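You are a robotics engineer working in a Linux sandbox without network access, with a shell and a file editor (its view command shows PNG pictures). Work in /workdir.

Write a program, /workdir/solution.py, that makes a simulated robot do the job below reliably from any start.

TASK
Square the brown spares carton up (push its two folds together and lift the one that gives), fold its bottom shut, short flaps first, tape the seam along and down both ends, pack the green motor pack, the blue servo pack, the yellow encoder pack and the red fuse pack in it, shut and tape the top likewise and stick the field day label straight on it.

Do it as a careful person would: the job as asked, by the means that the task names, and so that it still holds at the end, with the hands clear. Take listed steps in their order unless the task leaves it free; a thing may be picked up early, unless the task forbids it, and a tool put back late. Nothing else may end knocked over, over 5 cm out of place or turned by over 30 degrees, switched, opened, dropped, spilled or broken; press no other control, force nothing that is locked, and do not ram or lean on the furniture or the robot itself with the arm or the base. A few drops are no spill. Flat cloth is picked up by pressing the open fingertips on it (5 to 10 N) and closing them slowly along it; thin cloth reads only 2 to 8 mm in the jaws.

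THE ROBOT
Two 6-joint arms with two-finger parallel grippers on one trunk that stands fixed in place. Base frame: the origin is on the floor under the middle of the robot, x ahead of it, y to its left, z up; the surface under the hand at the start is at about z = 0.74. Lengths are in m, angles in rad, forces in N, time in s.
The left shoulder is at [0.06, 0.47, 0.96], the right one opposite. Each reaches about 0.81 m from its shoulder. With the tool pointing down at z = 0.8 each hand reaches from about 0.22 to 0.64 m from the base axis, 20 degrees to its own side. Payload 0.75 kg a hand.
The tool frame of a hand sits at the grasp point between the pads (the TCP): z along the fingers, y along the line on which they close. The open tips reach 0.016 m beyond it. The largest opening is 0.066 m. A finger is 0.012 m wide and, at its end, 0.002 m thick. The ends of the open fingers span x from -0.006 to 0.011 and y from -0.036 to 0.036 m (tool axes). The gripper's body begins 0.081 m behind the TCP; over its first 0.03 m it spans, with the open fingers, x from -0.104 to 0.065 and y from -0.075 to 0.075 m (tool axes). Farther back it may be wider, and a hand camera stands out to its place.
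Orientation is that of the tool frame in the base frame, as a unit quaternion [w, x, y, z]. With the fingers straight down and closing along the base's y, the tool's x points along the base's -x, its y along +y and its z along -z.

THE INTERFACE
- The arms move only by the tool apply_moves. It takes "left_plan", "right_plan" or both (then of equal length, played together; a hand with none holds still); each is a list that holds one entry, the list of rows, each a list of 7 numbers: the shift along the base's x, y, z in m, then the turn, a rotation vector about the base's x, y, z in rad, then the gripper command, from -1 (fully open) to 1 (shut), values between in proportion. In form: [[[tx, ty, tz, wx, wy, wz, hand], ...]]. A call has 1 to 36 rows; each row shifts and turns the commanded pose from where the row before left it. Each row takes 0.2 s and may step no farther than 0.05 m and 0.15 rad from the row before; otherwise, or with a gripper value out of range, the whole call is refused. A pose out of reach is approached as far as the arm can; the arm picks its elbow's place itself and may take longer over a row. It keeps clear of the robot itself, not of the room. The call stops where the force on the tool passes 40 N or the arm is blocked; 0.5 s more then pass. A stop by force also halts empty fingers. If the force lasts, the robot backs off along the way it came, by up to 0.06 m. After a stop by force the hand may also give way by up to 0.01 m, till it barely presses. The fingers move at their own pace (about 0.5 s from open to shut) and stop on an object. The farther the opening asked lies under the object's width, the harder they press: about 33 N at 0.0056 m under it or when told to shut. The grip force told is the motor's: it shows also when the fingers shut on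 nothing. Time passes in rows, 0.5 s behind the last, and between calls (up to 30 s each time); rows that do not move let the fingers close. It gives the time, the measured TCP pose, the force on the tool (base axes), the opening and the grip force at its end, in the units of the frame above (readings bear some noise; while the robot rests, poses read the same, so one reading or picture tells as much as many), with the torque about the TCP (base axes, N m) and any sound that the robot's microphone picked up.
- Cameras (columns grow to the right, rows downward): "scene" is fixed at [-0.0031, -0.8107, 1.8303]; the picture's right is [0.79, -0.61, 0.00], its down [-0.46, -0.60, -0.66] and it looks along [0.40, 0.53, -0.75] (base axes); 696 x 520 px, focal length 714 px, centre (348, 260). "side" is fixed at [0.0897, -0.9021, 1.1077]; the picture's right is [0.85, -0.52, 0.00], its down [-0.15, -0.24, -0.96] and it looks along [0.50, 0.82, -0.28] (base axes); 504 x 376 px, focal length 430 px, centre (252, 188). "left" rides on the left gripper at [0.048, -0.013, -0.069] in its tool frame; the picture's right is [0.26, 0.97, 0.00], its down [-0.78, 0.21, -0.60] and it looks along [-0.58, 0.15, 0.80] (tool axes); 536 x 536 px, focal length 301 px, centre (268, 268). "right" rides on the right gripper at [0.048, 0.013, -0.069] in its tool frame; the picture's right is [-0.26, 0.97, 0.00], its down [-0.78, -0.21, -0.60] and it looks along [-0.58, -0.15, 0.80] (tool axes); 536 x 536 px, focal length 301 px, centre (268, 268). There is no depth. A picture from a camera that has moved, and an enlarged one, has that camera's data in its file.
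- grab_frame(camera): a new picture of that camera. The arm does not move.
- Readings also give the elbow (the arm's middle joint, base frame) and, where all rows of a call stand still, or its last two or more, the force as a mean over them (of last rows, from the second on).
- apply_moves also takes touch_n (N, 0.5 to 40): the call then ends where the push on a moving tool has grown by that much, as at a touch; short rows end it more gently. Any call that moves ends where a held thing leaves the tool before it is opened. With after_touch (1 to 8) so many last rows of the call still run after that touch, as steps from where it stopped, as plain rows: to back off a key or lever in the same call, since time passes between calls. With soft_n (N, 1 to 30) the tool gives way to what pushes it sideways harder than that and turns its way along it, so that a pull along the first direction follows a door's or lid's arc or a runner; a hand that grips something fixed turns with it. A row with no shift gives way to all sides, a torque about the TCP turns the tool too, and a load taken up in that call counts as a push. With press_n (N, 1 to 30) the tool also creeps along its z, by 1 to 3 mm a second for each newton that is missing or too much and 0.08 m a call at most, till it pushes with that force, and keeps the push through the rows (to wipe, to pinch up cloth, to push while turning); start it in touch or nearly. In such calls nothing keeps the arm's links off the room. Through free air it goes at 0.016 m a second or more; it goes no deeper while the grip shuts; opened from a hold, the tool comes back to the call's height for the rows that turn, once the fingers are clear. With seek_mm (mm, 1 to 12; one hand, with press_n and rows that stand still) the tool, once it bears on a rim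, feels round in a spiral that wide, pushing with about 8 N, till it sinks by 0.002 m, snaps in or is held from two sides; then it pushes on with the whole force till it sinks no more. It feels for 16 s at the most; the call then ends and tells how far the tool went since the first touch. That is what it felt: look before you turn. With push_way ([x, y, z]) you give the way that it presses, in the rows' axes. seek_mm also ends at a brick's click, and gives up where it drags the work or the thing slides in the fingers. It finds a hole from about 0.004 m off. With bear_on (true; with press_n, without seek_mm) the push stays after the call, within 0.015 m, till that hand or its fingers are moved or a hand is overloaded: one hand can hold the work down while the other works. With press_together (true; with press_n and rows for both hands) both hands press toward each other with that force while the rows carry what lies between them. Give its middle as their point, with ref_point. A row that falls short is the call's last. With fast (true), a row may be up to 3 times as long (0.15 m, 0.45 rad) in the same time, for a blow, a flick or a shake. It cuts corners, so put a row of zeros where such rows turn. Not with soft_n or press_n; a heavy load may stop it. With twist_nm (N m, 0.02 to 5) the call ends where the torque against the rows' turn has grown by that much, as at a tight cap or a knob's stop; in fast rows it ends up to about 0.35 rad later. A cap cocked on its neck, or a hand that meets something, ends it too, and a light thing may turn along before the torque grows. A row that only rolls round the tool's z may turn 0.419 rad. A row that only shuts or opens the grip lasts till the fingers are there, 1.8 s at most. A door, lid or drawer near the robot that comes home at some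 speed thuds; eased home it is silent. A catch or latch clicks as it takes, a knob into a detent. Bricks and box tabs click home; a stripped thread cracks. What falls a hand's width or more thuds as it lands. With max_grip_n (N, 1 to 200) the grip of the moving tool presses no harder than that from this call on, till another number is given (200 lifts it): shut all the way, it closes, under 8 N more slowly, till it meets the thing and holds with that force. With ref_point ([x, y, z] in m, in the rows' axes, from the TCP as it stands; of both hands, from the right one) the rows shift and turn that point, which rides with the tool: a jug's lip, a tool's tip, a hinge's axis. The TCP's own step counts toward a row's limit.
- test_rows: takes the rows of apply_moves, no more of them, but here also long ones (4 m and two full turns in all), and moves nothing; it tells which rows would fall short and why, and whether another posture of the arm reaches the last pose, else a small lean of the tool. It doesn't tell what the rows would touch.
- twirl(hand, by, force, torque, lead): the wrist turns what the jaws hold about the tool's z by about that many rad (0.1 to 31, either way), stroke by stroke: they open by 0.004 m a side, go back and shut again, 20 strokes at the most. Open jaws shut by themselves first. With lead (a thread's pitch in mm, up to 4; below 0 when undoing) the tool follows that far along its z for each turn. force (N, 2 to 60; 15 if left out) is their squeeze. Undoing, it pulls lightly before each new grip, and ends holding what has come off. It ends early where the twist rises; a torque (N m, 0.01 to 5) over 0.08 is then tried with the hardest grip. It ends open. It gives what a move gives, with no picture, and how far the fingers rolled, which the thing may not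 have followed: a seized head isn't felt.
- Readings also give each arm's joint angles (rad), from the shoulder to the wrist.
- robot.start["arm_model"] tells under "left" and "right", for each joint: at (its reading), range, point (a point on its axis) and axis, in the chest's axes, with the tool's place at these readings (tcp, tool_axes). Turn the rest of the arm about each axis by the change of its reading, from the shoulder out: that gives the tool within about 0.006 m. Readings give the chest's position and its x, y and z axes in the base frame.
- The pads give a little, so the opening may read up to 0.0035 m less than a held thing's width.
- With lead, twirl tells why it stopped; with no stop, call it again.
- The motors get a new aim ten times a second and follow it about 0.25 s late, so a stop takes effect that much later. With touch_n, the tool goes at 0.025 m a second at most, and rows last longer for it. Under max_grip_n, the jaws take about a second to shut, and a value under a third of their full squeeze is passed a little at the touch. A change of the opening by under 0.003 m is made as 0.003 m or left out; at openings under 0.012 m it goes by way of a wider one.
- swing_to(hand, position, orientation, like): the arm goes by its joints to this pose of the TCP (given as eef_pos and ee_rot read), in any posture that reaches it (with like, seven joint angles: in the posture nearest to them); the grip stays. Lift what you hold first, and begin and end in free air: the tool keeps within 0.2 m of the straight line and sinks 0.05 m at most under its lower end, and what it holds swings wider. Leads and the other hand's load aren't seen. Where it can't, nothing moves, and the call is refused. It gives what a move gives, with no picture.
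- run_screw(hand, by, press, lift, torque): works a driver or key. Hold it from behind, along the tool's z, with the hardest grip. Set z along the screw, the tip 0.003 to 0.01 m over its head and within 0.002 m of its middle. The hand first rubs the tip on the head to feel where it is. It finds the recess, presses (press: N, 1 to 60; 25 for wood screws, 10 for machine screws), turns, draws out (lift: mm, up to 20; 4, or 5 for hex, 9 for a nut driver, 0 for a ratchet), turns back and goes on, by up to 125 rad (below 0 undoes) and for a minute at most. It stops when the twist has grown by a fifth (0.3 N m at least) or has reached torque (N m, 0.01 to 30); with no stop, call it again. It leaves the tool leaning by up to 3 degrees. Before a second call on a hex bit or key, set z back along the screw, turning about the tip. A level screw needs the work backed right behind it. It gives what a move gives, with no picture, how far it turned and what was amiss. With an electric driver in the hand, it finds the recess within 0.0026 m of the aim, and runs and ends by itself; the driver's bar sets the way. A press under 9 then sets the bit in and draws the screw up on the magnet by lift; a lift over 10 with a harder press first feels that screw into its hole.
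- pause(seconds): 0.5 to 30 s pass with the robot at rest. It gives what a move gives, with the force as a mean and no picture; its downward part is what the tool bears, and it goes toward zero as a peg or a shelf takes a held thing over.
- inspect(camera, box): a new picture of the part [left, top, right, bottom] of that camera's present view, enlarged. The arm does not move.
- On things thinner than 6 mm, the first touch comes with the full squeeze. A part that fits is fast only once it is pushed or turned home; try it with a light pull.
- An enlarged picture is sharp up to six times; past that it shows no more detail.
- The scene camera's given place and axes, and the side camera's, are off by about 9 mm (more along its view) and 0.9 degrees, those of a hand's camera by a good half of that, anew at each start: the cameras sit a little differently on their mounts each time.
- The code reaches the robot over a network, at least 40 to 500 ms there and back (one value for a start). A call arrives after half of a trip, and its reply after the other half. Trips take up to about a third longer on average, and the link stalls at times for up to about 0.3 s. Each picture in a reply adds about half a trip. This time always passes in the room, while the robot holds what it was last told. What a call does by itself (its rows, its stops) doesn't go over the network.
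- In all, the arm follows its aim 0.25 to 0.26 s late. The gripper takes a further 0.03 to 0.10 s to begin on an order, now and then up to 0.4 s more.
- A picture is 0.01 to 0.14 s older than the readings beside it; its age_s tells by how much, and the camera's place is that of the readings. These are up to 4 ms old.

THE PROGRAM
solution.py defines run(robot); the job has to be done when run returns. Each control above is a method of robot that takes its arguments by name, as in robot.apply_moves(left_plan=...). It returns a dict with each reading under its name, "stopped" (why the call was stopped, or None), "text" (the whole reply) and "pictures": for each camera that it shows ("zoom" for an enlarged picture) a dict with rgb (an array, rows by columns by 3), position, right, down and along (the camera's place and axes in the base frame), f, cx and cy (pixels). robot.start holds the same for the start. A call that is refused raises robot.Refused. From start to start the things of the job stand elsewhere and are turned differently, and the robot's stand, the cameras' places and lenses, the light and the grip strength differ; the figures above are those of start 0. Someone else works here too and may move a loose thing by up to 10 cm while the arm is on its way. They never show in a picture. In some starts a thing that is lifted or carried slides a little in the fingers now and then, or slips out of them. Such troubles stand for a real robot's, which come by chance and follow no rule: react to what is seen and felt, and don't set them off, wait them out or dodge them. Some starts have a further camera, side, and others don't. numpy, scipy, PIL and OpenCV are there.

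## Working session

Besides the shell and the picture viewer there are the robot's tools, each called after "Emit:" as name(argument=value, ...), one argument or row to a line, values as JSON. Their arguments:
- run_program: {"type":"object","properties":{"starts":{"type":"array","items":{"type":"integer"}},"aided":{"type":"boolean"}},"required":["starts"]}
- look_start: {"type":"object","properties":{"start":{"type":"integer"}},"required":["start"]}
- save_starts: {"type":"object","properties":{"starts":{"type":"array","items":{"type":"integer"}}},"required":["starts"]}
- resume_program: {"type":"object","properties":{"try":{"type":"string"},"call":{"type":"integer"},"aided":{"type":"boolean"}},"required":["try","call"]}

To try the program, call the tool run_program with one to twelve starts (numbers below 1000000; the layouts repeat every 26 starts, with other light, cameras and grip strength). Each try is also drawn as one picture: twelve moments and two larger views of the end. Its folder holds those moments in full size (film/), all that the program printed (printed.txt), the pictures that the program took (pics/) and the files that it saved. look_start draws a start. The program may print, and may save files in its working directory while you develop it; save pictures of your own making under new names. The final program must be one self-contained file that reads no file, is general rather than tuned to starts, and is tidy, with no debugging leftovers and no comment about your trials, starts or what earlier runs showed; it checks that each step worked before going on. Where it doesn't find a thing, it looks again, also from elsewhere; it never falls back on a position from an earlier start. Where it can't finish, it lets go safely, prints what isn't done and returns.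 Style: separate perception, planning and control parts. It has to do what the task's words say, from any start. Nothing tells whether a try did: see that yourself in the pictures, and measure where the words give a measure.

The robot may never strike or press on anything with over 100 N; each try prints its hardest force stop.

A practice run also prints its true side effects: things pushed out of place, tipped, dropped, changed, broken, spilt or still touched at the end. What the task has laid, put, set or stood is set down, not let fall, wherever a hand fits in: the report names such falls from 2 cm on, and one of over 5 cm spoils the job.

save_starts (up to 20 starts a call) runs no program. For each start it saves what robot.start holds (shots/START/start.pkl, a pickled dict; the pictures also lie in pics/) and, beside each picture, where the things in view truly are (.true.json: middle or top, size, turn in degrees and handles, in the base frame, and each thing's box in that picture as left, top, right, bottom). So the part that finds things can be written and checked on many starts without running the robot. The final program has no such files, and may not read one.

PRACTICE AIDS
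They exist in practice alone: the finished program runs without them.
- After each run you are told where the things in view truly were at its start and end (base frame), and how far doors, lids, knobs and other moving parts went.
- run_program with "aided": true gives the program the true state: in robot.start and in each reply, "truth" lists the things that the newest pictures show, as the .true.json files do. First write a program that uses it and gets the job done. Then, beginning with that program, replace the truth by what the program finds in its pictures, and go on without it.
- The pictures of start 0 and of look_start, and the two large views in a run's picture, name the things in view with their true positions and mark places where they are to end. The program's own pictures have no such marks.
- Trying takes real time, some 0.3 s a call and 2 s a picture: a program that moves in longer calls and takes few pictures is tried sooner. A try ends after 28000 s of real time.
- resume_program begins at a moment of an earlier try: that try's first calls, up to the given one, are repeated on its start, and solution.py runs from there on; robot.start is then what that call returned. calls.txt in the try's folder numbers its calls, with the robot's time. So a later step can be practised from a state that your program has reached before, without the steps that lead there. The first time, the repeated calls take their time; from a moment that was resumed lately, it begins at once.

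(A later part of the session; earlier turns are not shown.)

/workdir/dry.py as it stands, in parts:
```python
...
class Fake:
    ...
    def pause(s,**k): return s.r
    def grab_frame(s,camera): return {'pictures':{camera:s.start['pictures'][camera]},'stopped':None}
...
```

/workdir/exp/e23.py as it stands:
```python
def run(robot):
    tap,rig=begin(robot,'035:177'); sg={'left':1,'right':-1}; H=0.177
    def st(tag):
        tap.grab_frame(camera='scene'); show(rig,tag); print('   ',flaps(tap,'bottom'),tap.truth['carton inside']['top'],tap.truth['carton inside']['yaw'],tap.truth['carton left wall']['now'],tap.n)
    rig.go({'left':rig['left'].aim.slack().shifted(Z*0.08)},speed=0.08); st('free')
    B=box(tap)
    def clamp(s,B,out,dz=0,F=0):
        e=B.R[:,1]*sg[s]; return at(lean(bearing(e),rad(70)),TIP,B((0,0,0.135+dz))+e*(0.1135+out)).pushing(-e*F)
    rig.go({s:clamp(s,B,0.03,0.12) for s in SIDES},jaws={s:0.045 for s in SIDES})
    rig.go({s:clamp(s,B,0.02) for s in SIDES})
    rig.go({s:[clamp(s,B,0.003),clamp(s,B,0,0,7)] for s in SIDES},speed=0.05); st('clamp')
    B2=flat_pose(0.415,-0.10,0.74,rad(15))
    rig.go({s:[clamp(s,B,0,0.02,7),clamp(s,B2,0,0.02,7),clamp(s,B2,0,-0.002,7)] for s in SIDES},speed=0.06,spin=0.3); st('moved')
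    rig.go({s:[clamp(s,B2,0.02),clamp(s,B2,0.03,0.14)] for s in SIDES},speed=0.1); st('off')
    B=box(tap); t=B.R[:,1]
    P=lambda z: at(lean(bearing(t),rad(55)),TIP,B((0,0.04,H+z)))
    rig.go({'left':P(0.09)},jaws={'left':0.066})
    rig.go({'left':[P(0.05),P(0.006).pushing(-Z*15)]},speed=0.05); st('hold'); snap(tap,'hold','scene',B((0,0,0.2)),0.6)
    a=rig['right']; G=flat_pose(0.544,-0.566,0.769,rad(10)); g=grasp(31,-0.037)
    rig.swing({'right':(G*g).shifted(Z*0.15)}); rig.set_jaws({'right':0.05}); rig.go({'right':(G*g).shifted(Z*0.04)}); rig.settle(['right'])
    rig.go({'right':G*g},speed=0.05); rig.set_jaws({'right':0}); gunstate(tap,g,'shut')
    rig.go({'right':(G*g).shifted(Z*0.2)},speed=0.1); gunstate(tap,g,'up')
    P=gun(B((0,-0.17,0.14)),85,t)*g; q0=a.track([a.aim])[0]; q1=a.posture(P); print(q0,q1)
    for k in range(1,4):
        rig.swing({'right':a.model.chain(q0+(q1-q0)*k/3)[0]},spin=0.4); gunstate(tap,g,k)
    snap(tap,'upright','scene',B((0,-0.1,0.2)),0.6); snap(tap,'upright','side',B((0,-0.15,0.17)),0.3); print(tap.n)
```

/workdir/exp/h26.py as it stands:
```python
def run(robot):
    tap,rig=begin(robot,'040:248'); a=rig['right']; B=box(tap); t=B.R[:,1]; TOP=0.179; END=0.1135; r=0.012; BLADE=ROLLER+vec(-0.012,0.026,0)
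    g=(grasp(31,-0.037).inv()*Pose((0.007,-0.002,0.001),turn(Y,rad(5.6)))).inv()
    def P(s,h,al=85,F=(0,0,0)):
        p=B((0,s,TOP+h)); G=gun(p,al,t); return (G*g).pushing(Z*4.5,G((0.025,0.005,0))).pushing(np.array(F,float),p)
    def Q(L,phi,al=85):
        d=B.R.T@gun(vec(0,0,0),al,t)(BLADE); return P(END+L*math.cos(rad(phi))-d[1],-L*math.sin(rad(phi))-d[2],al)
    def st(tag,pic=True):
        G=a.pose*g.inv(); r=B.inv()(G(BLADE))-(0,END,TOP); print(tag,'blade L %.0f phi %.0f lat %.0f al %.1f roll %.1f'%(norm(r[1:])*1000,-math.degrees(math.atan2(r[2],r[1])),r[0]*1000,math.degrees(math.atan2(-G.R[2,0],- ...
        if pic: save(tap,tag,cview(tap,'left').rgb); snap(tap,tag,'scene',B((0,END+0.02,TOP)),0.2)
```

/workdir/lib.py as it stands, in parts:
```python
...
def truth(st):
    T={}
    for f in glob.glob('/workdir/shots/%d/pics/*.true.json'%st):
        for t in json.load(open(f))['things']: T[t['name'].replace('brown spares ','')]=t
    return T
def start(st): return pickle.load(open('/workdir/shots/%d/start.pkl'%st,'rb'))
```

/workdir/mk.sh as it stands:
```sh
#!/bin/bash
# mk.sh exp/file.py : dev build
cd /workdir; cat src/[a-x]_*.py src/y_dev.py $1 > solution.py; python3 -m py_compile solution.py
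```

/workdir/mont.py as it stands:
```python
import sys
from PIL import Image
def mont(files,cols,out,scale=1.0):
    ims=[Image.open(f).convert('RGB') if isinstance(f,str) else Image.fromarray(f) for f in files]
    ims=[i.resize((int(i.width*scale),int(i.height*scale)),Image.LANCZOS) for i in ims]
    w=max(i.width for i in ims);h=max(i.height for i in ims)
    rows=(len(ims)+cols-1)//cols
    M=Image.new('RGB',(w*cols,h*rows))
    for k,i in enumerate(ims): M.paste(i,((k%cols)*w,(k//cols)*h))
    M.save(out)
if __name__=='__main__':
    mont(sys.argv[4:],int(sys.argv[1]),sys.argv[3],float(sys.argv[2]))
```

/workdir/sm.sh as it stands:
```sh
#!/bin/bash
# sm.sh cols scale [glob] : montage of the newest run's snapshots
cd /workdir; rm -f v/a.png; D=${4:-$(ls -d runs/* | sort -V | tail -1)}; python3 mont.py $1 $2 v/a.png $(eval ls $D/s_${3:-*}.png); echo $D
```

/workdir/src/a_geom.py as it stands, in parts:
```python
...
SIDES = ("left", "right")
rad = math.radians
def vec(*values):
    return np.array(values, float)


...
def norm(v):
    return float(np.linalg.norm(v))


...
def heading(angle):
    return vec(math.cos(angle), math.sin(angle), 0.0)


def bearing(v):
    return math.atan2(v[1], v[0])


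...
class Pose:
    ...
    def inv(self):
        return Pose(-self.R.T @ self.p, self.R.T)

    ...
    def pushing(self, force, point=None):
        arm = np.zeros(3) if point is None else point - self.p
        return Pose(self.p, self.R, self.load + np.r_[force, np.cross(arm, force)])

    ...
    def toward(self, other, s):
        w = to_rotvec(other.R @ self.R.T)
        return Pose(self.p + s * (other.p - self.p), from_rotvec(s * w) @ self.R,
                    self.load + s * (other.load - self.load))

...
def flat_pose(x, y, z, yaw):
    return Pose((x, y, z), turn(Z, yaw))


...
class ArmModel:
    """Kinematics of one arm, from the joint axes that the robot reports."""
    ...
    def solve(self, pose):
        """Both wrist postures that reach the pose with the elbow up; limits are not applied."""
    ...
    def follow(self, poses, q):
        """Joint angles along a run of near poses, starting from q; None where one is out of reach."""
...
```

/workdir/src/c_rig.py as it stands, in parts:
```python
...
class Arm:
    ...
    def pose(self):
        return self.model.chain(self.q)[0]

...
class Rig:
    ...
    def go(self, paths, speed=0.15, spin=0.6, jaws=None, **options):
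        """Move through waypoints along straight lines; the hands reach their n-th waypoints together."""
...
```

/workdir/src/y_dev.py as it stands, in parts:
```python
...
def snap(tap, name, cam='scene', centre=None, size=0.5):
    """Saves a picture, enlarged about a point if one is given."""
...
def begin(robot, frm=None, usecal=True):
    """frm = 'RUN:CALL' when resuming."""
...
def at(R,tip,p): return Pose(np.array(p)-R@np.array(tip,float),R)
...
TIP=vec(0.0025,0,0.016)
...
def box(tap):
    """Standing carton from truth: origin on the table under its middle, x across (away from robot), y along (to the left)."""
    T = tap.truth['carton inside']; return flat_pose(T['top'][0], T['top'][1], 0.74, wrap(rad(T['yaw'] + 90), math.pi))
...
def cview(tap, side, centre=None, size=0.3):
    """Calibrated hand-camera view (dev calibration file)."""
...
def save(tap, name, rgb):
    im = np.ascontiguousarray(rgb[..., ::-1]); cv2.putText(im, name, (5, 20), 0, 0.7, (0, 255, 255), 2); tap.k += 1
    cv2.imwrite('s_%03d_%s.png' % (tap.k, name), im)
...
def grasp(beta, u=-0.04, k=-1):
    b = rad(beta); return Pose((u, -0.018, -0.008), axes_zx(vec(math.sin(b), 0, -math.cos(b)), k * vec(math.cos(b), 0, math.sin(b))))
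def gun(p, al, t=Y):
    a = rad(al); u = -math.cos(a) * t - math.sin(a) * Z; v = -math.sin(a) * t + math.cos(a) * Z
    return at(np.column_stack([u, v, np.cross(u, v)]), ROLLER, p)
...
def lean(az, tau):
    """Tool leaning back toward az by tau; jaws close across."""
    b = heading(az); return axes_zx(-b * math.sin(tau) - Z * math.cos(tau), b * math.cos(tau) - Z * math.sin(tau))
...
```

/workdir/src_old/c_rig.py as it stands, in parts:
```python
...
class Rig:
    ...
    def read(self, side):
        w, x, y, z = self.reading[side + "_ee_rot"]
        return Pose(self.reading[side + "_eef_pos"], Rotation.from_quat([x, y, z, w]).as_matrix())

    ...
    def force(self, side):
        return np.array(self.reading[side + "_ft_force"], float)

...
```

View /workdir/v/a.png

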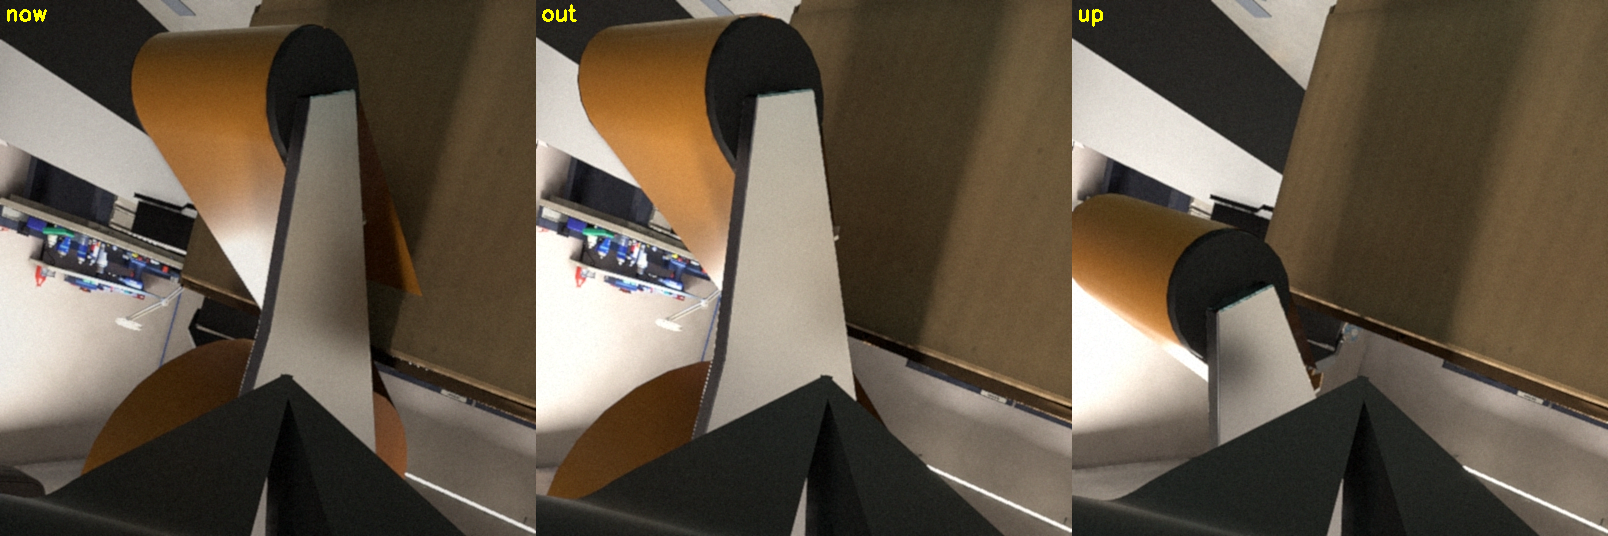

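```bash
cd /workdir; ls runs/041_start25 runs/041_start25/film; grep -o '|| .*' runs/04[01]_start25/log.txt | sort | uniq -c; python3 - <<'EOF'
import cv2,glob
fs=sorted(glob.glob('/workdir/runs/041_start25/film/*'))
for f in fs[-3:]: print(f,cv2.imread(f).shape)
EOF
```

```text
runs/041_start25:
calls.txt
film
film.png
first.pkl
log.txt
pics
printed.txt
recs.jsonl
s_002_now.png
s_004_out.png
s_006_up.png
solution.py
v_001.pkl
v_003.pkl
v_005.pkl

runs/041_start25/film:
00_336s.png
01_336s.png
02_336s.png
03_356s.png
04_356s.png
05_356s.png
06_356s.png
07_356s.png
08_356s.png
09_356s.png
10_356s.png
11_356s.png
      1 runs/040_start25/log.txt:|| heard: rip; stops so far: 3, the hardest at 40 N
      4 runs/040_start25/log.txt:|| stops so far: 3, the hardest at 40 N
      1 runs/041_start25/log.txt:|| heard: snap; stops so far: 3, the hardest at 40 N
      4 runs/041_start25/log.txt:|| stops so far: 3, the hardest at 40 N
/workdir/runs/041_start25/film/09_356s.png (400, 640, 3)
/workdir/runs/041_start25/film/10_356s.png (400, 640, 3)
/workdir/runs/041_start25/film/11_356s.png (400, 640, 3)
```

```bash
cd /workdir; grep heard runs/03[79]_start25/log.txt runs/04[01]_start25/log.txt | sed 's/| l p.*||/||/' | cut -c1-160; python3 - <<'EOF'
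import cv2
im=cv2.imread('/workdir/runs/041_start25/film.png'); print(im.shape)
H,W=im.shape[:2]; cv2.imwrite('/workdir/v/a.png',im[int(H*0.58):])
EOF
```

```text
runs/037_start25/log.txt:212 apply_moves [('r', 5)] {} t=319.2 stop=None || heard: rip; stops so far: 3, the hardest at 40 N
runs/037_start25/log.txt:215 apply_moves [('r', 6)] {} t=321.1 stop=None || heard: rip; stops so far: 3, the hardest at 40 N
runs/039_start25/log.txt:214 apply_moves [('r', 14)] {} t=324.0 stop=None || heard: rip, rip; stops so far: 3, the hardest at 40 N
runs/039_start25/log.txt:217 apply_moves [('r', 7)] {} t=326.1 stop=None || heard: rip; stops so far: 3, the hardest at 40 N
runs/039_start25/log.txt:220 apply_moves [('r', 7)] {} t=328.2 stop=None || heard: rip; stops so far: 3, the hardest at 40 N
runs/039_start25/log.txt:227 apply_moves [('r', 10)] {} t=336.0 stop=None || heard: rip, rip; stops so far: 3, the hardest at 40 N
runs/039_start25/log.txt:231 apply_moves [('r', 9)] {} t=338.7 stop=None || heard: rip; stops so far: 3, the hardest at 40 N
runs/040_start25/log.txt:231 apply_moves [('r', 14)] {} t=339.7 stop=None || heard: rip; stops so far: 3, the hardest at 40 N
runs/041_start25/log.txt:255 apply_moves [('r', 5)] {} t=353.3 stop=None || heard: snap; stops so far: 3, the hardest at 40 N
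(1000, 1280, 3)
```

View /workdir/v/a.png

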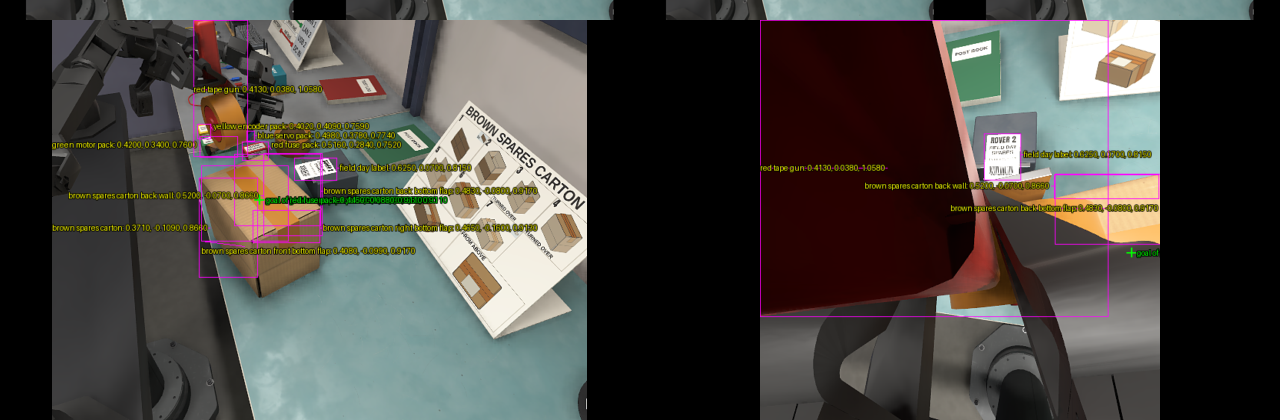

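```bash
cd /workdir; sed 's/040:248/041:262/' exp/h26.py > exp/e27.py; cat >> exp/e27.py <<'EOF'
    rig.go({'right':[P(0.14,0.06,92),P(-0.1,0.1,92)]},speed=0.1)
    snap(tap,'scene','scene',B((0,END,TOP)),0.2); snap(tap,'side','side',B((0,END,TOP)),0.2)
    save(tap,'l',cview(tap,'left').rgb)
    snap(tap,'card','scene',(0.76,-0.25,0.84),0.4)
    print(tap.n)
EOF
./mk.sh exp/e27.py; python3 dry.py 041:262
```

```text
dry ok, t=360
```

Emit:
resume_program(
  try="041_start25",
  call=262,
  aided=true,
)

```text
start 25: the program ran to its end; ended at 360 s after 5 calls; force stops 0; side effects: sp gun is still touched; picture: runs/042_start25/film.png
truly, at the start (base frame, m): green motor pack middle [0.439, 0.077, 0.76], turned -136.0 degrees; brown spares carton inside top [0.475, -0.175, 0.818], turned -90.0 degrees; blue servo pack middle [0.533, 0.196, 0.757], turned -100.0 degrees; yellow encoder pack middle [0.448, 0.231, 0.759], turned -25.0 degrees; red fuse pack middle [0.541, 0.092, 0.752], turned -51.0 degrees; field day label middle [0.625, 0.07, 0.815], turned -90.0 degrees; brown spares carton left bottom flap middle [0.435, -0.14, 0.748], turned to 0.0 degrees (shut 90.0, open 0.0); brown spares carton front bottom flap middle [0.431, -0.175, 0.742], turned to 0.0 degrees (shut 90.0, open 0.0); brown spares carton left wall middle [0.52, -0.14, 0.748], turned to 2.0 degrees (shut 90.0, open 0.0); brown spares carton back bottom flap middle [0.431, -0.325, 0.751], turned to 0.0 degrees (shut 90.0, open 0.0); brown spares carton right bottom flap middle [0.435, -0.36, 0.744], turned to -0.0 degrees (shut 90.0, open 0.0); brown spares carton back wall middle [0.52, -0.325, 0.751], turned to 178.0 degrees (shut 90.0, open 0.0); brown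 spares carton left top flap middle [0.605, -0.14, 0.748], turned to 0.0 degrees (shut 90.0, open 0.0); brown spares carton front top flap middle [0.609, -0.175, 0.742], turned to 0.0 degrees (shut 90.0, open 0.0); brown spares carton right wall middle [0.52, -0.36, 0.744], turned to 2.0 degrees (shut 90.0, open 0.0)
truly, at the end (base frame, m): brown spares carton middle [0.371, -0.109, 0.866], turned -75.0 degrees; green motor pack middle [0.42, 0.34, 0.76], turned -177.0 degrees; brown spares carton inside top [0.445, -0.088, 0.911], turned -75.0 degrees; blue servo pack middle [0.498, 0.378, 0.774], turned -173.0 degrees; yellow encoder pack middle [0.402, 0.409, 0.759], turned 1.0 degrees; red fuse pack middle [0.516, 0.284, 0.752], turned 6.0 degrees; field day label middle [0.625, 0.07, 0.815], turned -90.0 degrees; red tape gun middle [0.489, -0.238, 1.164], turned 98.0 degrees; brown spares carton left wall middle [0.416, 0.018, 0.866], turned to 89.0 degrees (shut 90.0, open 0.0); brown spares carton left bottom flap middle [0.425, -0.019, 0.913], turned to 90.0 degrees (shut 90.0, open 0.0); brown spares carton left top flap middle [0.416, 0.018, 0.782], turned to -0.0 degrees (shut 90.0, open 0.0); brown spares carton back bottom flap middle [0.483, -0.08, 0.917], turned to 90.3 degrees (shut 90.0, open 0.0); brown spares carton back wall middle [0.52, -0.07, 0.866], turned to 91.0 degrees (shut 90.0, open 0.0); brown spares carton front bottom flap middle [0.408, -0.099, 0.917], turned to 90.3 degrees (shut 90.0, open 0.0); brown spares carton back top flap middle [0.519, -0.07, 0.778], turned to 0.7 degrees (shut 90.0, open 0.0); brown spares carton right bottom flap middle [0.465, -0.16, 0.913], turned to 90.0 degrees (shut 90.0, open 0.0)
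truly, parts that move: brown spares carton left bottom flap turns from 90 (shut) to 0 (open) degrees: 0 at the start, 0 to 90.1 on the way, 90 at the end; brown spares carton front bottom flap turns from 90 (shut) to 0 (open) degrees: 0 at the start, 0 to 90.3 on the way, 90.3 at the end; brown spares carton left wall turns from 90 (shut) to 0 (open) degrees: 2 at the start, 2 to 89 on the way, 89 at the end; brown spares carton back bottom flap turns from 90 (shut) to 0 (open) degrees: 0 at the start, 0 to 90.3 on the way, 90.3 at the end; brown spares carton right bottom flap turns from 90 (shut) to 0 (open) degrees: -0 at the start, -0 to 90.1 on the way, 90 at the end; brown spares carton back wall turns from 90 (shut) to 0 (open) degrees: 178 at the start, 91 to 178 on the way, 91 at the end; brown spares carton left top flap turns from 90 (shut) to 0 (open) degrees: 0 at the start, 0 to 0 on the way, -0 at the end; brown spares carton front top flap turns from 90 (shut) to 0 (open) degrees: 0 at the start, 0 to 0 on the way, 0 at the end
267
```

```bash
cd /workdir; ./sm.sh 2 0.9
```

```text
runs/042_start25
```

View /workdir/v/a.png

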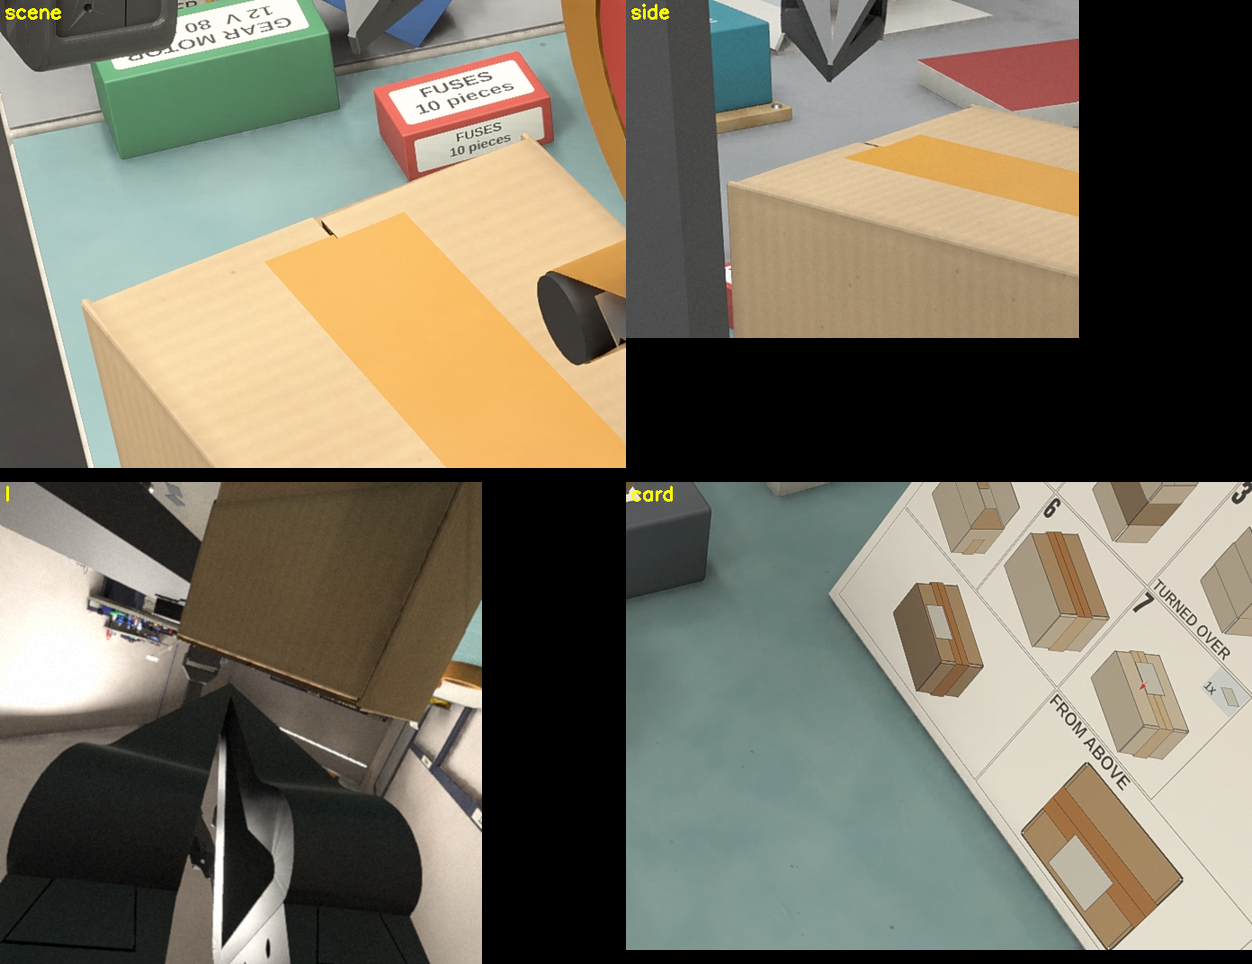

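```bash
cd /workdir; cat > k4.py <<'EOF'
exec(open('lib.py').read())
S=start(25); M={h:ArmModel(S['arm_model'][h],np.array(S['chest position'])) for h in SIDES}
def best(m,path):
    res=None
    for q in m.solve(path[0]):
        T=m.follow(path,q)
        if T is None: continue
        room=min(m.room(x) for x in T); q5=np.abs(T[:,4]).min(); reach=max(norm(P.p-0.2*P.R[:,2]-m.shoulder) for P in path); near=min(norm(P.p-0.2*P.R[:,2]-m.shoulder) for P in path)
        sc=min(room/0.2,q5/0.3,(0.606-reach)/0.025)
        if res is None or sc>res[0]: res=(sc,room,q5,reach,T)
    return res
g=grasp(36.6,-0.03)
def path(c,t,a0,a1,a2):
    key=[(-0.14,-0.05,a0),(-0.125,0.02,a0),(-0.03,0.012,a1),(0.125,0.012,a2),(0.128,-0.05,a2),(0.15,-0.06,a2+25)]
    return [gun(c+t*(a[0]+(b[0]-a[0])*s)+Z*(a[1]+(b[1]-a[1])*s),a[2]+(b[2]-a[2])*s,t)*g for a,b in zip(key,key[1:]) for s in (0,.33,.66,1)]
if __name__=='__main__':
  for a2 in (35,15):
    print('alpha end',a2)
    for xc in (0.38,0.43):
      for yc in (-0.05,-0.12,-0.19,-0.26):
        line='%.2f %.2f '%(xc,yc)
        for ta in (75,90,105,120,135,150,165):
            t=heading(rad(ta)); o=[]
            for top in (0.919,0.847):
                rs=[(best(M['right'],path(vec(xc,yc,top),t,a0,a1,a2)),a0) for a0,a1 in ((60,60),(85,70),(110,80))]; rs=[(r[0],a) for r,a in rs if r]
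                o.append('%4.1f/%-3d'%max(rs) if rs else '   -    ')
            line+='|t%d '%ta+' '.join(o)
        print(line)
EOF
python3 k4.py
```

```text
alpha end 35
0.38 -0.05 |t75    -        -    |t90    -        -    |t105    -        -    |t120    -        -    |t135  1.0/60   1.4/60 |t150  0.6/60   0.4/60 |t165 -5.7/85   0.7/85 
0.38 -0.12 |t75    -        -    |t90    -        -    |t105    -        -    |t120  0.4/60   1.0/60 |t135  1.1/60   1.0/60 |t150 -5.6/110  1.0/110|t165 -6.2/110  0.5/110
0.38 -0.19 |t75    -        -    |t90    -        -    |t105  0.2/85   0.8/60 |t120  1.7/60   1.7/60 |t135  0.6/60   0.6/60 |t150 -6.0/110  0.7/110|t165 -6.4/110  0.8/110
0.38 -0.26 |t75    -        -    |t90  0.2/85   0.8/85 |t105  2.3/60   2.2/60 |t120  1.1/60   1.1/60 |t135 -6.3/110  1.1/110|t150 -6.3/110  0.7/85 |t165 -6.2/110  1.0/85 
0.43 -0.05 |t75    -        -    |t90    -        -    |t105    -        -    |t120    -        -    |t135  1.0/60   1.1/60 |t150  0.2/60   0.1/60 |t165 -5.8/85   0.5/60 
0.43 -0.12 |t75    -        -    |t90    -        -    |t105    -        -    |t120  0.3/60   0.9/60 |t135  0.9/60   0.8/60 |t150 -5.5/110 -7.2/110|t165 -6.3/85   0.4/60 
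0.43 -0.19 |t75    -        -    |t90    -        -    |t105    -      0.4/85 |t120  1.4/60   1.4/60 |t135  0.4/60   0.3/60 |t150 -6.0/110  0.7/85 |t165  0.8/85   0.6/85 
0.43 -0.26 |t75    -        -    |t90    -      0.1/85 |t105  2.0/60   1.9/60 |t120  0.8/60   0.8/60 |t135 -6.0/110  1.0/110|t150 -6.3/110  0.6/110|t165  0.6/60   0.7/60 
alpha end 15
0.38 -0.05 |t75    -        -    |t90    -        -    |t105    -        -    |t120    -        -    |t135  0.1/60  -0.7/60 |t150  0.6/60   0.4/60 |t165 -5.8/85   0.9/85 
0.38 -0.12 |t75    -        -    |t90    -        -    |t105    -        -    |t120    -        -    |t135  1.1/60   1.0/60 |t150 -5.6/110  1.0/110|t165 -6.4/110  0.8/85 
0.38 -0.19 |t75    -        -    |t90    -        -    |t105    -        -    |t120  1.5/60   0.8/60 |t135  0.6/60   0.6/60 |t150 -6.1/110  1.2/110|t165  1.1/60   0.8/60 
0.38 -0.26 |t75    -        -    |t90    -        -    |t105  1.3/60   0.6/60 |t120  1.1/60   1.1/60 |t135 -6.1/110  1.1/110|t150 -6.6/110  1.2/85 |t165  1.1/85   1.0/110
0.43 -0.05 |t75    -        -    |t90    -        -    |t105    -        -    |t120    -        -    |t135  0.3/60  -0.5/60 |t150  0.2/60   0.1/60 |t165 -6.0/85   0.7/85 
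0.43 -0.12 |t75    -        -    |t90    -        -    |t105    -        -    |t120    -        -    |t135  0.9/60   0.8/60 |t150 -5.6/110  1.1/110|t165  0.8/60   0.7/60 
0.43 -0.19 |t75    -        -    |t90    -        -    |t105    -        -    |t120  1.4/60   0.8/60 |t135  0.4/60   0.9/110|t150 -6.1/110  0.9/85 |t165  0.7/85   0.7/60 
0.43 -0.26 |t75    -        -    |t90    -        -    |t105  1.1/60   0.4/60 |t120  0.8/60   0.8/60 |t135 -6.0/110  1.2/110|t150  1.2/60   0.7/85 |t165  1.2/85   0.9/85 
```

```bash
cd /workdir; python3 - <<'EOF'
s=open('exp/e23.py').read()
s=s.replace("B2=flat_pose(0.415,-0.10,0.74,rad(15))","B2=flat_pose(0.43,-0.19,0.74,rad(30))")
a=s.index("    rig.go({s:[clamp(s,B,0,0.02,7)"); b=s.index("    rig.go({s:[clamp(s,B2,0.02)")
s=s[:a]+"""    def rel(tag):
        tap.grab_frame(camera='scene'); T=tap.truth['carton inside']; C=box(tap); print(tag,T['top'],T['yaw'],tap.truth['carton']['tilt'],[(C.inv()(rig[s].pose(TIP))*1000).round() for s in SIDES],[rig[s].force.round() for s in SIDES])
    rel('0'); rig.go({s:clamp(s,B,0,0.02,7) for s in SIDES},speed=0.06); rel('lift')
    for k in (0.25,0.5,0.75,1): rig.go({s:clamp(s,B.toward(B2,k),0,0.02,7) for s in SIDES},speed=0.06,spin=0.3); rel(k)
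    rig.go({s:clamp(s,B2,0,-0.002,7) for s in SIDES},speed=0.06); rel('down')
"""+s[b:]
s=s.replace("gun(B((0,-0.17,0.14)),85,t)","gun(B((0,-0.17,0.14)),65,t)").replace("snap(tap,'upright','side',B((0,-0.15,0.17)),0.3); ","").replace("; snap(tap,'hold','scene',B((0,0,0.2)),0.6)","")
s=s.replace("    B=box(tap); t=","    B=B2 if robot.start.get('dry') else box(tap); t=")
s=s.replace("for k in range(1,4):","for k in (3,):").replace("st('free')","pass").replace("st('clamp')","pass").replace("st('off')","rel('off')").replace("    B=box(tap)\n","    tap.grab_frame(camera='scene'); B=box(tap)\n")
open('exp/e28.py','w').write(s)
EOF
./mk.sh exp/e28.py; python3 dry.py 035:177
```

```text
.0 90 [array([-21.,  76., 221.]), array([  24., -111.,  143.])] [array([-2.,  3., 23.]), array([ 1., -1., -2.])]
0.5 [0.399, -0.15, 0.911] -103.0 90 [array([-27.,  67., 222.]), array([  52., -111.,  143.])] [array([-2.,  3., 23.]), array([ 1., -1., -2.])]
0.75 [0.399, -0.15, 0.911] -103.0 90 [array([-31.,  53., 223.]), array([  78., -106.,  144.])] [array([-2.,  3., 23.]), array([ 1., -1., -2.])]

Traceback (most recent call last):
  File "/workdir/dry.py", line 48, in <module>
    with contextlib.redirect_stdout(buf if len(sys.argv)<3 else sys.stdout): G['run'](f)
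  File "/workdir/solution.py", line 587, in run
    for k in (0.25,0.5,0.75,1): rig.go({s:clamp(s,B.toward(B2,k),0,0.02,7) for s in SIDES},speed=0.06,spin=0.3); rel(k)
  File "/workdir/solution.py", line 360, in go
    return self.play(steps, **options)
  File "/workdir/solution.py", line 332, in play
    tracks = {s: list(zip(poses, self[s].track(poses))) for s, poses in paths.items()}
  File "/workdir/solution.py", line 281, in track
    raise Trouble("a move of the %s arm is out of reach" % self.side)
<run_path>.Trouble: a move of the left arm is out of reach
```

Emit:
resume_program(
  try="035_start25",
  call=177,
  aided=true,
)

```text
start 25: the program crashed; ended at 288 s after 14 calls; force stops 0; side effects: sp carton right is still touched; sp carton left is still touched; picture: runs/043_start25/film.png
truly, at the start (base frame, m): green motor pack middle [0.439, 0.077, 0.76], turned -136.0 degrees; brown spares carton inside top [0.475, -0.175, 0.818], turned -90.0 degrees; blue servo pack middle [0.533, 0.196, 0.757], turned -100.0 degrees; yellow encoder pack middle [0.448, 0.231, 0.759], turned -25.0 degrees; red fuse pack middle [0.541, 0.092, 0.752], turned -51.0 degrees; field day label middle [0.625, 0.07, 0.815], turned -90.0 degrees; brown spares carton left bottom flap middle [0.435, -0.14, 0.748], turned to 0.0 degrees (shut 90.0, open 0.0); brown spares carton front bottom flap middle [0.431, -0.175, 0.742], turned to 0.0 degrees (shut 90.0, open 0.0); brown spares carton left wall middle [0.52, -0.14, 0.748], turned to 2.0 degrees (shut 90.0, open 0.0); brown spares carton back bottom flap middle [0.431, -0.325, 0.751], turned to 0.0 degrees (shut 90.0, open 0.0); brown spares carton right bottom flap middle [0.435, -0.36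, 0.744], turned to -0.0 degrees (shut 90.0, open 0.0); brown spares carton back wall middle [0.52, -0.325, 0.751], turned to 178.0 degrees (shut 90.0, open 0.0); brown spares carton left top flap middle [0.605, -0.14, 0.748], turned to 0.0 degrees (shut 90.0, open 0.0); brown spares carton front top flap middle [0.609, -0.175, 0.742], turned to 0.0 degrees (shut 90.0, open 0.0); brown spares carton right wall middle [0.52, -0.36, 0.744], turned to 2.0 degrees (shut 90.0, open 0.0)
truly, at the end (base frame, m): brown spares carton middle [0.364, -0.201, 0.866], turned -71.0 degrees; green motor pack middle [0.42, 0.34, 0.76], turned -177.0 degrees; brown spares carton inside top [0.437, -0.176, 0.911], turned -71.0 degrees; blue servo pack middle [0.498, 0.378, 0.774], turned -173.0 degrees; yellow encoder pack middle [0.402, 0.409, 0.759], turned 1.0 degrees; red fuse pack middle [0.516, 0.284, 0.752], turned 6.0 degrees; field day label middle [0.625, 0.07, 0.815], turned -90.0 degrees; brown spares carton left wall middle [0.4, -0.071, 0.866], turned to 89.2 degrees (shut 90.0, open 0.0); brown spares carton right wall middle [0.474, -0.282, 0.866], turned to 89.2 degrees (shut 90.0, open 0.0); brown spares carton left bottom flap middle [0.412, -0.107, 0.915], turned to 87.7 degrees (shut 90.0, open 0.0); brown spares carton right bottom flap middle [0.462, -0.246, 0.915], turned to 87.7 degrees (shut 90.0, open 0.0); brown spares carton left top flap middle [0.4, -0.071, 0.782], turned to -0.0 degrees (shut 90.0, open 0.0); brown spares carton right top flap middle [0.474, -0.282, 0.782], turned to -0.0 degrees (shut 90.0, open 0.0); brown spares carton front bottom flap middle [0.393, -0.191, 0.941], turned to 51.8 degrees (shut 90.0, open 0.0); brown spares carton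 back bottom flap middle [0.481, -0.162, 0.94], turned to 52.6 degrees (shut 90.0, open 0.0); brown spares carton back wall middle [0.51, -0.152, 0.866], turned to 90.8 degrees (shut 90.0, open 0.0)
truly, parts that move: brown spares carton left bottom flap turns from 90 (shut) to 0 (open) degrees: 0 at the start, 0 to 90.5 on the way, 87.7 at the end; brown spares carton front bottom flap turns from 90 (shut) to 0 (open) degrees: 0 at the start, 0 to 90.3 on the way, 51.8 at the end; brown spares carton left wall turns from 90 (shut) to 0 (open) degrees: 2 at the start, 2 to 89.2 on the way, 89.2 at the end; brown spares carton back bottom flap turns from 90 (shut) to 0 (open) degrees: 0 at the start, 0 to 90.4 on the way, 52.6 at the end; brown spares carton right bottom flap turns from 90 (shut) to 0 (open) degrees: -0 at the start, -0 to 90.6 on the way, 87.7 at the end; brown spares carton back wall turns from 90 (shut) to 0 (open) degrees: 178 at the start, 90.8 to 178 on the way, 90.8 at the end; brown spares carton left top flap turns from 90 (shut) to 0 (open) degrees: 0 at the start, 0 to 0 on the way, -0 at the end; brown spares carton front top flap turns from 90 (shut) to 0 (open) degrees: 0 at the start, 0 to 3.5 on the way, 1.4 at the end
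0 [0.401, -0.152, 0.911] -102.0 90 [array([  3., 115., 138.]), array([   0., -114.,  137.])] [array([-1., 10.,  1.]), array([ -4., -10.,   1.])]
lift [0.401, -0.151, 0.911] -102.0 90 [array([  3., 114., 151.]), array([   1., -115.,  158.])] [array([ 2.,  8., -3.]), array([-2., -8., -3.])]
0.25 [0.413, -0.159, 0.911] -91.0 90 [array([  2., 113., 152.]), array([  -6., -116.,  158.])] [array([ 6.,  3., -4.]), array([-3., -7.,  1.])]
0.5 [0.425, -0.168, 0.911] -81.0 90 [array([ -4., 113., 152.]), array([ -11., -117.,  158.])] [array([ 3.,  4., -2.]), array([-2., -7.,  1.])]
0.75 [0.437, -0.176, 0.911] -71.0 90 [array([-15., 113., 154.]), array([ -14., -118.,  158.])] [array([-0.,  2., -3.]), array([-1., -8.,  1.])]
Traceback (most recent call last):
  File "solution.py", line 587, in run
    for k in (0.25,0.5,0.75,1): rig.go({s:clamp(s,B.toward(B2,k),0,0.02,7) for s in SIDES},speed=0.06,spin=0.3); rel(k)
                                ~~~~~~^^^^^^^^^^^^^^^^^^^^^^^^^^^^^^^^^^^^^^^^^^^^^^^^^^^^^^^^^^^^^^^^^^^^^^^^^
  File "solution.py", line 360, in go
    return self.play(steps, **options)
           ~~~~~~~~~^^^^^^^^^^^^^^^^^^
  File "solution.py", line 332, in play
    tracks = {s: list(zip(poses, self[s].track(poses))) for s, poses in paths.items()}
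                                 ~~~~~~~~~~~~~^^^^^^^
  File "solution.py", line 281, in track
    raise Trouble("a move of the %s arm is out of reach" % self.side)
<run_path>.Trouble: a move of the left arm is out of reach
```

```bash
cd /workdir; cut -c1-250 runs/027_start25/printed.txt | head -16; grep -n "def leaning" -A14 src_old/*rig*.py | cut -c1-170
```

```text
[array([ 0.504,  0.506,  1.709,  1.613,  1.051, -2.143]), array([ 0.059,  0.29 ,  2.032,  1.426,  1.34 , -2.292])]
 |l p[0.431 0.067 0.82 ] e[-2.  4. -6.] r[ 1.  1. -1.] f[-2.  1.  2.] g39.9 |r p[ 0.42  -0.255  0.835] e[-3. -1. 10.] r[1. 1. 1.] f[-2. -0.  1.] g39.9
 |l p[0.426 0.028 0.826] e[ 6. 10. -8.] r[1. 1. 0.] f[-3.  7.  1.] g39.9 |r p[ 0.419 -0.22   0.835] e[ 2. -9.  6.] r[0. 0. 0.] f[-3. -5.  0.] g39.9
 body [0.429, -0.095, 0.743] y-92.0 t0 in [0.383, -0.094, 0.818] y-92.0 bb=0 bt=0 bw=90 fb=0 ft=0 lb=0 lt=0 lw=89 rb=0 rt=0 rw=89
 |l p[ 0.426 -0.026  0.891] e[  9.   8. -10.] r[1. 0. 1.] f[ 2.  3. -1.] g40.1 |r p[ 0.428 -0.272  0.901] e[ 2. -5.  5.] r[ 0.  0. -1.] f[ 2. -4. -1.] g40.1
 body [0.351, -0.147, 0.912] y-93.0 t95 in [0.431, -0.15, 0.949] y-93.0 bb=0 bt=0 bw=88 lb=0 lt=0 lw=91 rb=0 rt=0 rw=91
 |l p[ 0.424 -0.027  0.861] e[ 7.  8. -7.] r[1. 1. 1.] f[-4.  6.  3.] g39.9 |r p[ 0.425 -0.272  0.87 ] e[-0. -6.  8.] r[ 1.  1. -2.] f[-2. -3.  2.] g40.1
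 body [0.349, -0.148, 0.88] y-93.0 t94 in [0.429, -0.151, 0.918] y-93.0 bb=0 bt=0 bw=88 ft=0 lb=0 lt=0 lw=91 rb=0 rt=0 rw=91
 |l p[0.43  0.01  0.844] e[ -2.   0. -18.] r[1. 2. 0.] f[ 4. -3. -4.] g39.9 |r p[ 0.43  -0.309  0.87 ] e[-2.  0.  8.] r[ 0.  0. -1.] f[-3.  1.  1.] g39.9
 body [0.343, -0.147, 0.866] y-93.0 t90 in [0.42, -0.152, 0.911] y-93.0 bb=0 bt=0 bw=88 ft=0 lb=0 lt=0 lw=91 rb=0 rt=0 rw=91
[array([ 0.592,  0.531,  1.644,  1.918,  1.084, -0.653]), array([-0.136,  0.302,  1.981,  1.494,  1.669, -0.689])]
111
carton inside {'top': [0.42, -0.152, 0.911], 'yaw': -93.0}
carton left bottom flap {'centre': [0.426, -0.038, 0.951], 'axis': [1.0, -0.03, 0.0], 'pivot': [0.426, -0.038, 0.913], 'now': -0.0}
carton front bottom flap {'centre': [0.343, -0.147, 0.955], 'axis': [0.05, 1.0, 0.0], 'pivot': [0.343, -0.147, 0.917], 'now': 0.1}
carton left wall {'centre': [0.426, -0.038, 0.866], 'axis': [0.0, 0.0, 1.0], 'pivot': [0.501, -0.043, 0.866], 'now': 91.1}
85:    def leaning(self, side, pose, force, point=None):
86-        return self.model[side].leaning(pose, self.joints(side), np.asarray(force, float), point)
87-
88-    def set_jaws(self, gaps, **options):
89-        for side, gap in gaps.items():
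90-            self.jaws[side] = float(np.clip(1 - 2 * gap / MAX_GAP, -1, 1))
91-        return self.play({s: [self.aim[s]] for s in gaps}, **options)
92-
93-    def settle(self, goals, tolerance=0.002, tries=3):
94-        """Bring the measured poses onto the goals, by aiming beyond them as far as the arms trail."""
95-        for _ in range(tries):
96-            misses = {s: self.read(s).gap(g) for s, g in goals.items()}
97-            if all(d < tolerance and a < rad(1.0) for d, a in misses.values()):
98-                return
99-            paths = {}
```

```bash
cd /workdir; cat > exp/e29.py <<'EOF'
def run(robot):
    tap,rig=begin(robot,'043:181'); sg={'left':1,'right':-1}; B=box(tap)
    def clamp(s,B,out,dz=0,F=0,tilt=70):
        e=B.R[:,1]*sg[s]; return at(lean(bearing(e),rad(tilt)),TIP,B((0,0,0.125+dz))+e*(0.1135+out)).pushing(-e*F)
    def rel(tag):
        tap.grab_frame(camera='scene'); T=tap.truth['carton inside']; C=box(tap); print(tag,T['top'],T['yaw'],tap.truth['carton']['tilt'],*[(C.inv()(rig[s].pose(TIP))*1000).round() for s in SIDES],*[rig[s].force.round() for s in SIDES])
    for tilt,F,gap in ((70,7,.045),(70,13,.045),(85,7,.045),(85,13,.045),(55,10,.045),(80,10,.066)):
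        print(tilt,F,gap); B=box(tap)
        rig.go({s:clamp(s,B,0.015,0,0,tilt) for s in SIDES},jaws={s:gap for s in SIDES})
        rig.go({s:[clamp(s,B,0.003,0,0,tilt),clamp(s,B,0,0,F,tilt)] for s in SIDES},speed=0.05); rel(' on')
        rig.go({s:clamp(s,B,0,0.03,F,tilt) for s in SIDES},speed=0.06); rel(' up'); rig.pause(3); rel(' 3s')
        rig.go({s:clamp(s,B,0,-0.003,F,tilt) for s in SIDES},speed=0.06); rig.go({s:clamp(s,B,0.015,0,0,tilt) for s in SIDES},speed=0.05); tap.grab_frame(camera='scene')
EOF
./mk.sh exp/e29.py; python3 dry.py 043:181; sed -n 1,6p runs/043_start25/log.txt | cut -c1-80
```

```text
dry ok, t=316
178 apply_moves [('l', 5)] {} t=278.3 stop=None | l p[0.4014, -0.0978, 1.0009] f
179 grab_frame [] {'camera': 'scene'} t=278.3 stop=None
180 apply_moves [('l', 6), ('r', 6)] {} t=280.1 stop=None | l p[0.4255, 0.0003, 
181 apply_moves [('l', 5), ('r', 5)] {} t=281.6 stop=None | l p[0.4185, -0.0102,
182 apply_moves [('l', 4), ('r', 4)] {} t=283.0 stop=None | l p[0.4154, -0.0296,
183 grab_frame [] {'camera': 'scene'} t=283.0 stop=None
```

Emit:
resume_program(
  try="043_start25",
  call=181,
  aided=true,
)

```text
start 25: the program ran to its end; ended at 342 s after 60 calls; force stops 0; side effects: none; picture: runs/044_start25/film.png
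truly, at the start (base frame, m): green motor pack middle [0.439, 0.077, 0.76], turned -136.0 degrees; brown spares carton inside top [0.475, -0.175, 0.818], turned -90.0 degrees; blue servo pack middle [0.533, 0.196, 0.757], turned -100.0 degrees; yellow encoder pack middle [0.448, 0.231, 0.759], turned -25.0 degrees; red fuse pack middle [0.541, 0.092, 0.752], turned -51.0 degrees; field day label middle [0.625, 0.07, 0.815], turned -90.0 degrees; brown spares carton left bottom flap middle [0.435, -0.14, 0.748], turned to 0.0 degrees (shut 90.0, open 0.0); brown spares carton front bottom flap middle [0.431, -0.175, 0.742], turned to 0.0 degrees (shut 90.0, open 0.0); brown spares carton left wall middle [0.52, -0.14, 0.748], turned to 2.0 degrees (shut 90.0, open 0.0); brown spares carton back bottom flap middle [0.431, -0.325, 0.751], turned to 0.0 degrees (shut 90.0, open 0.0); brown spares carton right bottom flap middle [0.435, -0.36, 0.744], turned to -0.0 degrees (shut 90.0, open 0.0); brown spares carton back wall middle [0.52, -0.325, 0.751], turned to 178.0 degrees (shut 90.0, open 0.0); brown spares carton left top flap middle [0.605, -0.14, 0.748], turned to 0.0 degrees (shut 90.0, open 0.0); brown spares carton front top flap middle [0.609, -0.175, 0.742], turned to 0.0 degrees (shut 90.0, open 0.0); brown spares carton right wall middle [0.52, -0.36, 0.744], turned to 2.0 degrees (shut 90.0, open 0.0)
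truly, at the end (base frame, m): brown spares carton middle [0.318, -0.148, 0.866], turned -102.0 degrees; green motor pack middle [0.42, 0.34, 0.76], turned -177.0 degrees; brown spares carton inside top [0.393, -0.164, 0.911], turned -102.0 degrees; yellow encoder pack middle [0.402, 0.409, 0.759], turned 1.0 degrees; red fuse pack middle [0.516, 0.284, 0.752], turned 6.0 degrees; field day label middle [0.625, 0.07, 0.815], turned -90.0 degrees; brown spares carton right wall middle [0.37, -0.274, 0.866], turned to 89.9 degrees (shut 90.0, open 0.0); brown spares carton left wall middle [0.416, -0.055, 0.866], turned to 89.9 degrees (shut 90.0, open 0.0); brown spares carton right bottom flap middle [0.378, -0.236, 0.915], turned to 87.1 degrees (shut 90.0, open 0.0); brown spares carton left bottom flap middle [0.408, -0.092, 0.915], turned to 87.1 degrees (shut 90.0, open 0.0); brown spares carton left top flap middle [0.416, -0.055, 0.782], turned to -0.0 degrees (shut 90.0, open 0.0); brown spares carton right top flap middle [0.37, -0.274, 0.782], turned to -0.0 degrees (shut 90.0, open 0.0); brown spares carton front bottom flap middle [0.347, -0.155, 0.941], turned to 51.5 degrees (shut 90.0, open 0.0); brown spares carton back wall middle [0.468, -0.18, 0.866], turned to 90.1 degrees (shut 90.0, open 0.0); brown spares carton back bottom flap middle [0.439, -0.174, 0.941], turned to 52.1 degrees (shut 90.0, open 0.0); brown spares carton front top flap middle [0.319, -0.149, 0.778], turned to 0.9 degrees (shut 90.0, open 0.0)
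truly, parts that move: brown spares carton left bottom flap turns from 90 (shut) to 0 (open) degrees: 0 at the start, 0 to 90.5 on the way, 87.1 at the end; brown spares carton front bottom flap turns from 90 (shut) to 0 (open) degrees: 0 at the start, 0 to 90.3 on the way, 51.5 at the end; brown spares carton left wall turns from 90 (shut) to 0 (open) degrees: 2 at the start, 2 to 90 on the way, 89.9 at the end; brown spares carton back bottom flap turns from 90 (shut) to 0 (open) degrees: 0 at the start, 0 to 90.4 on the way, 52.1 at the end; brown spares carton right bottom flap turns from 90 (shut) to 0 (open) degrees: -0 at the start, -0 to 90.6 on the way, 87.1 at the end; brown spares carton back wall turns from 90 (shut) to 0 (open) degrees: 178 at the start, 90 to 178 on the way, 90.1 at the end; brown spares carton left top flap turns from 90 (shut) to 0 (open) degrees: 0 at the start, 0 to 0 on the way, -0 at the end; brown spares carton front top flap turns from 90 (shut) to 0 (open) degrees: 0 at the start, 0 to 3.5 on the way, 0.9 at the end
70 7 0.045
 on [0.401, -0.152, 0.911] -102.0 90 [  3. 115. 127.] [   0. -114.  128.] [-1. 10.  2.] [-4. -8.  2.]
 up [0.401, -0.152, 0.911] -102.0 90 [  2. 115. 150.] [  -2. -114.  158.] [ 5.  6. -3.] [ 0. -7. -1.]
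 3s [0.401, -0.152, 0.911] -102.0 90 [  2. 115. 151.] [  -0. -114.  159.] [ 5.  5. -2.] [ 1. -8. -2.]
70 13 0.045
 on [0.401, -0.152, 0.911] -102.0 90 [  4. 116. 130.] [   4. -114.  127.] [-0. 18.  2.] [ -5. -16.  -2.]
 up [0.401, -0.151, 0.911] -102.0 90 [  2. 115. 155.] [   2. -114.  159.] [ 6.  8. -2.] [ -3. -12.  -3.]
 3s [0.401, -0.151, 0.911] -102.0 90 [  1. 115. 156.] [   3. -114.  160.] [ 6. 10. -2.] [ -2. -13.  -3.]
85 7 0.045
 on [0.402, -0.157, 0.912] -102.0 90 [ -2. 114. 127.] [  -0. -113.  125.] [-2. 11.  2.] [-4. -8. -0.]
 up [0.401, -0.154, 0.938] -102.0 90 [ -2. 112. 148.] [   1. -114.  157.] [ 6.  3. -3.] [ 0. -7. -4.]
 3s [0.4, -0.154, 0.939] -102.0 90 [ -1. 112. 149.] [   1. -114.  156.] [ 5.  4. -4.] [ 2. -6. -3.]
85 13 0.045
 on [0.402, -0.159, 0.912] -102.0 90 [  0. 115. 127.] [   0. -112.  127.] [-1. 16.  1.] [ -3. -14.  -3.]
 up [0.401, -0.157, 0.937] -102.0 90 [  0. 113. 149.] [   0. -113.  156.] [ 9.  9. -4.] [ -0. -13.  -4.]
 3s [0.401, -0.157, 0.937] -102.0 90 [  0. 114. 149.] [  -1. -113.  157.] [ 8.  8. -4.] [ -1. -13.  -4.]
55 10 0.045
 on [0.397, -0.16, 0.911] -102.0 90 [  5. 117. 129.] [   2. -115.  128.] [-1. 17.  1.] [ -5. -13.   0.]
 up [0.397, -0.159, 0.911] -102.0 90 [  4. 117. 152.] [   2. -114.  160.] [ 3. 11. -2.] [ -3. -11.  -3.]
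 3s [0.397, -0.159, 0.911] -102.0 90 [  4. 117. 154.] [   2. -114.  161.] [ 4. 11. -2.] [ -2. -12.  -2.]
80 10 0.066
 on [0.399, -0.164, 0.911] -102.0 90 [ -1. 114. 126.] [   1. -113.  128.] [-2. 14.  2.] [ -4. -12.   0.]
 up [0.398, -0.162, 0.937] -102.0 90 [ -1. 113. 149.] [  -0. -114.  157.] [ 6.  7. -4.] [  1. -10.  -3.]
 3s [0.397, -0.162, 0.938] -102.0 90 [ -0. 113. 149.] [   0. -114.  157.] [ 6.  7. -5.] [  1. -10.  -3.]
```

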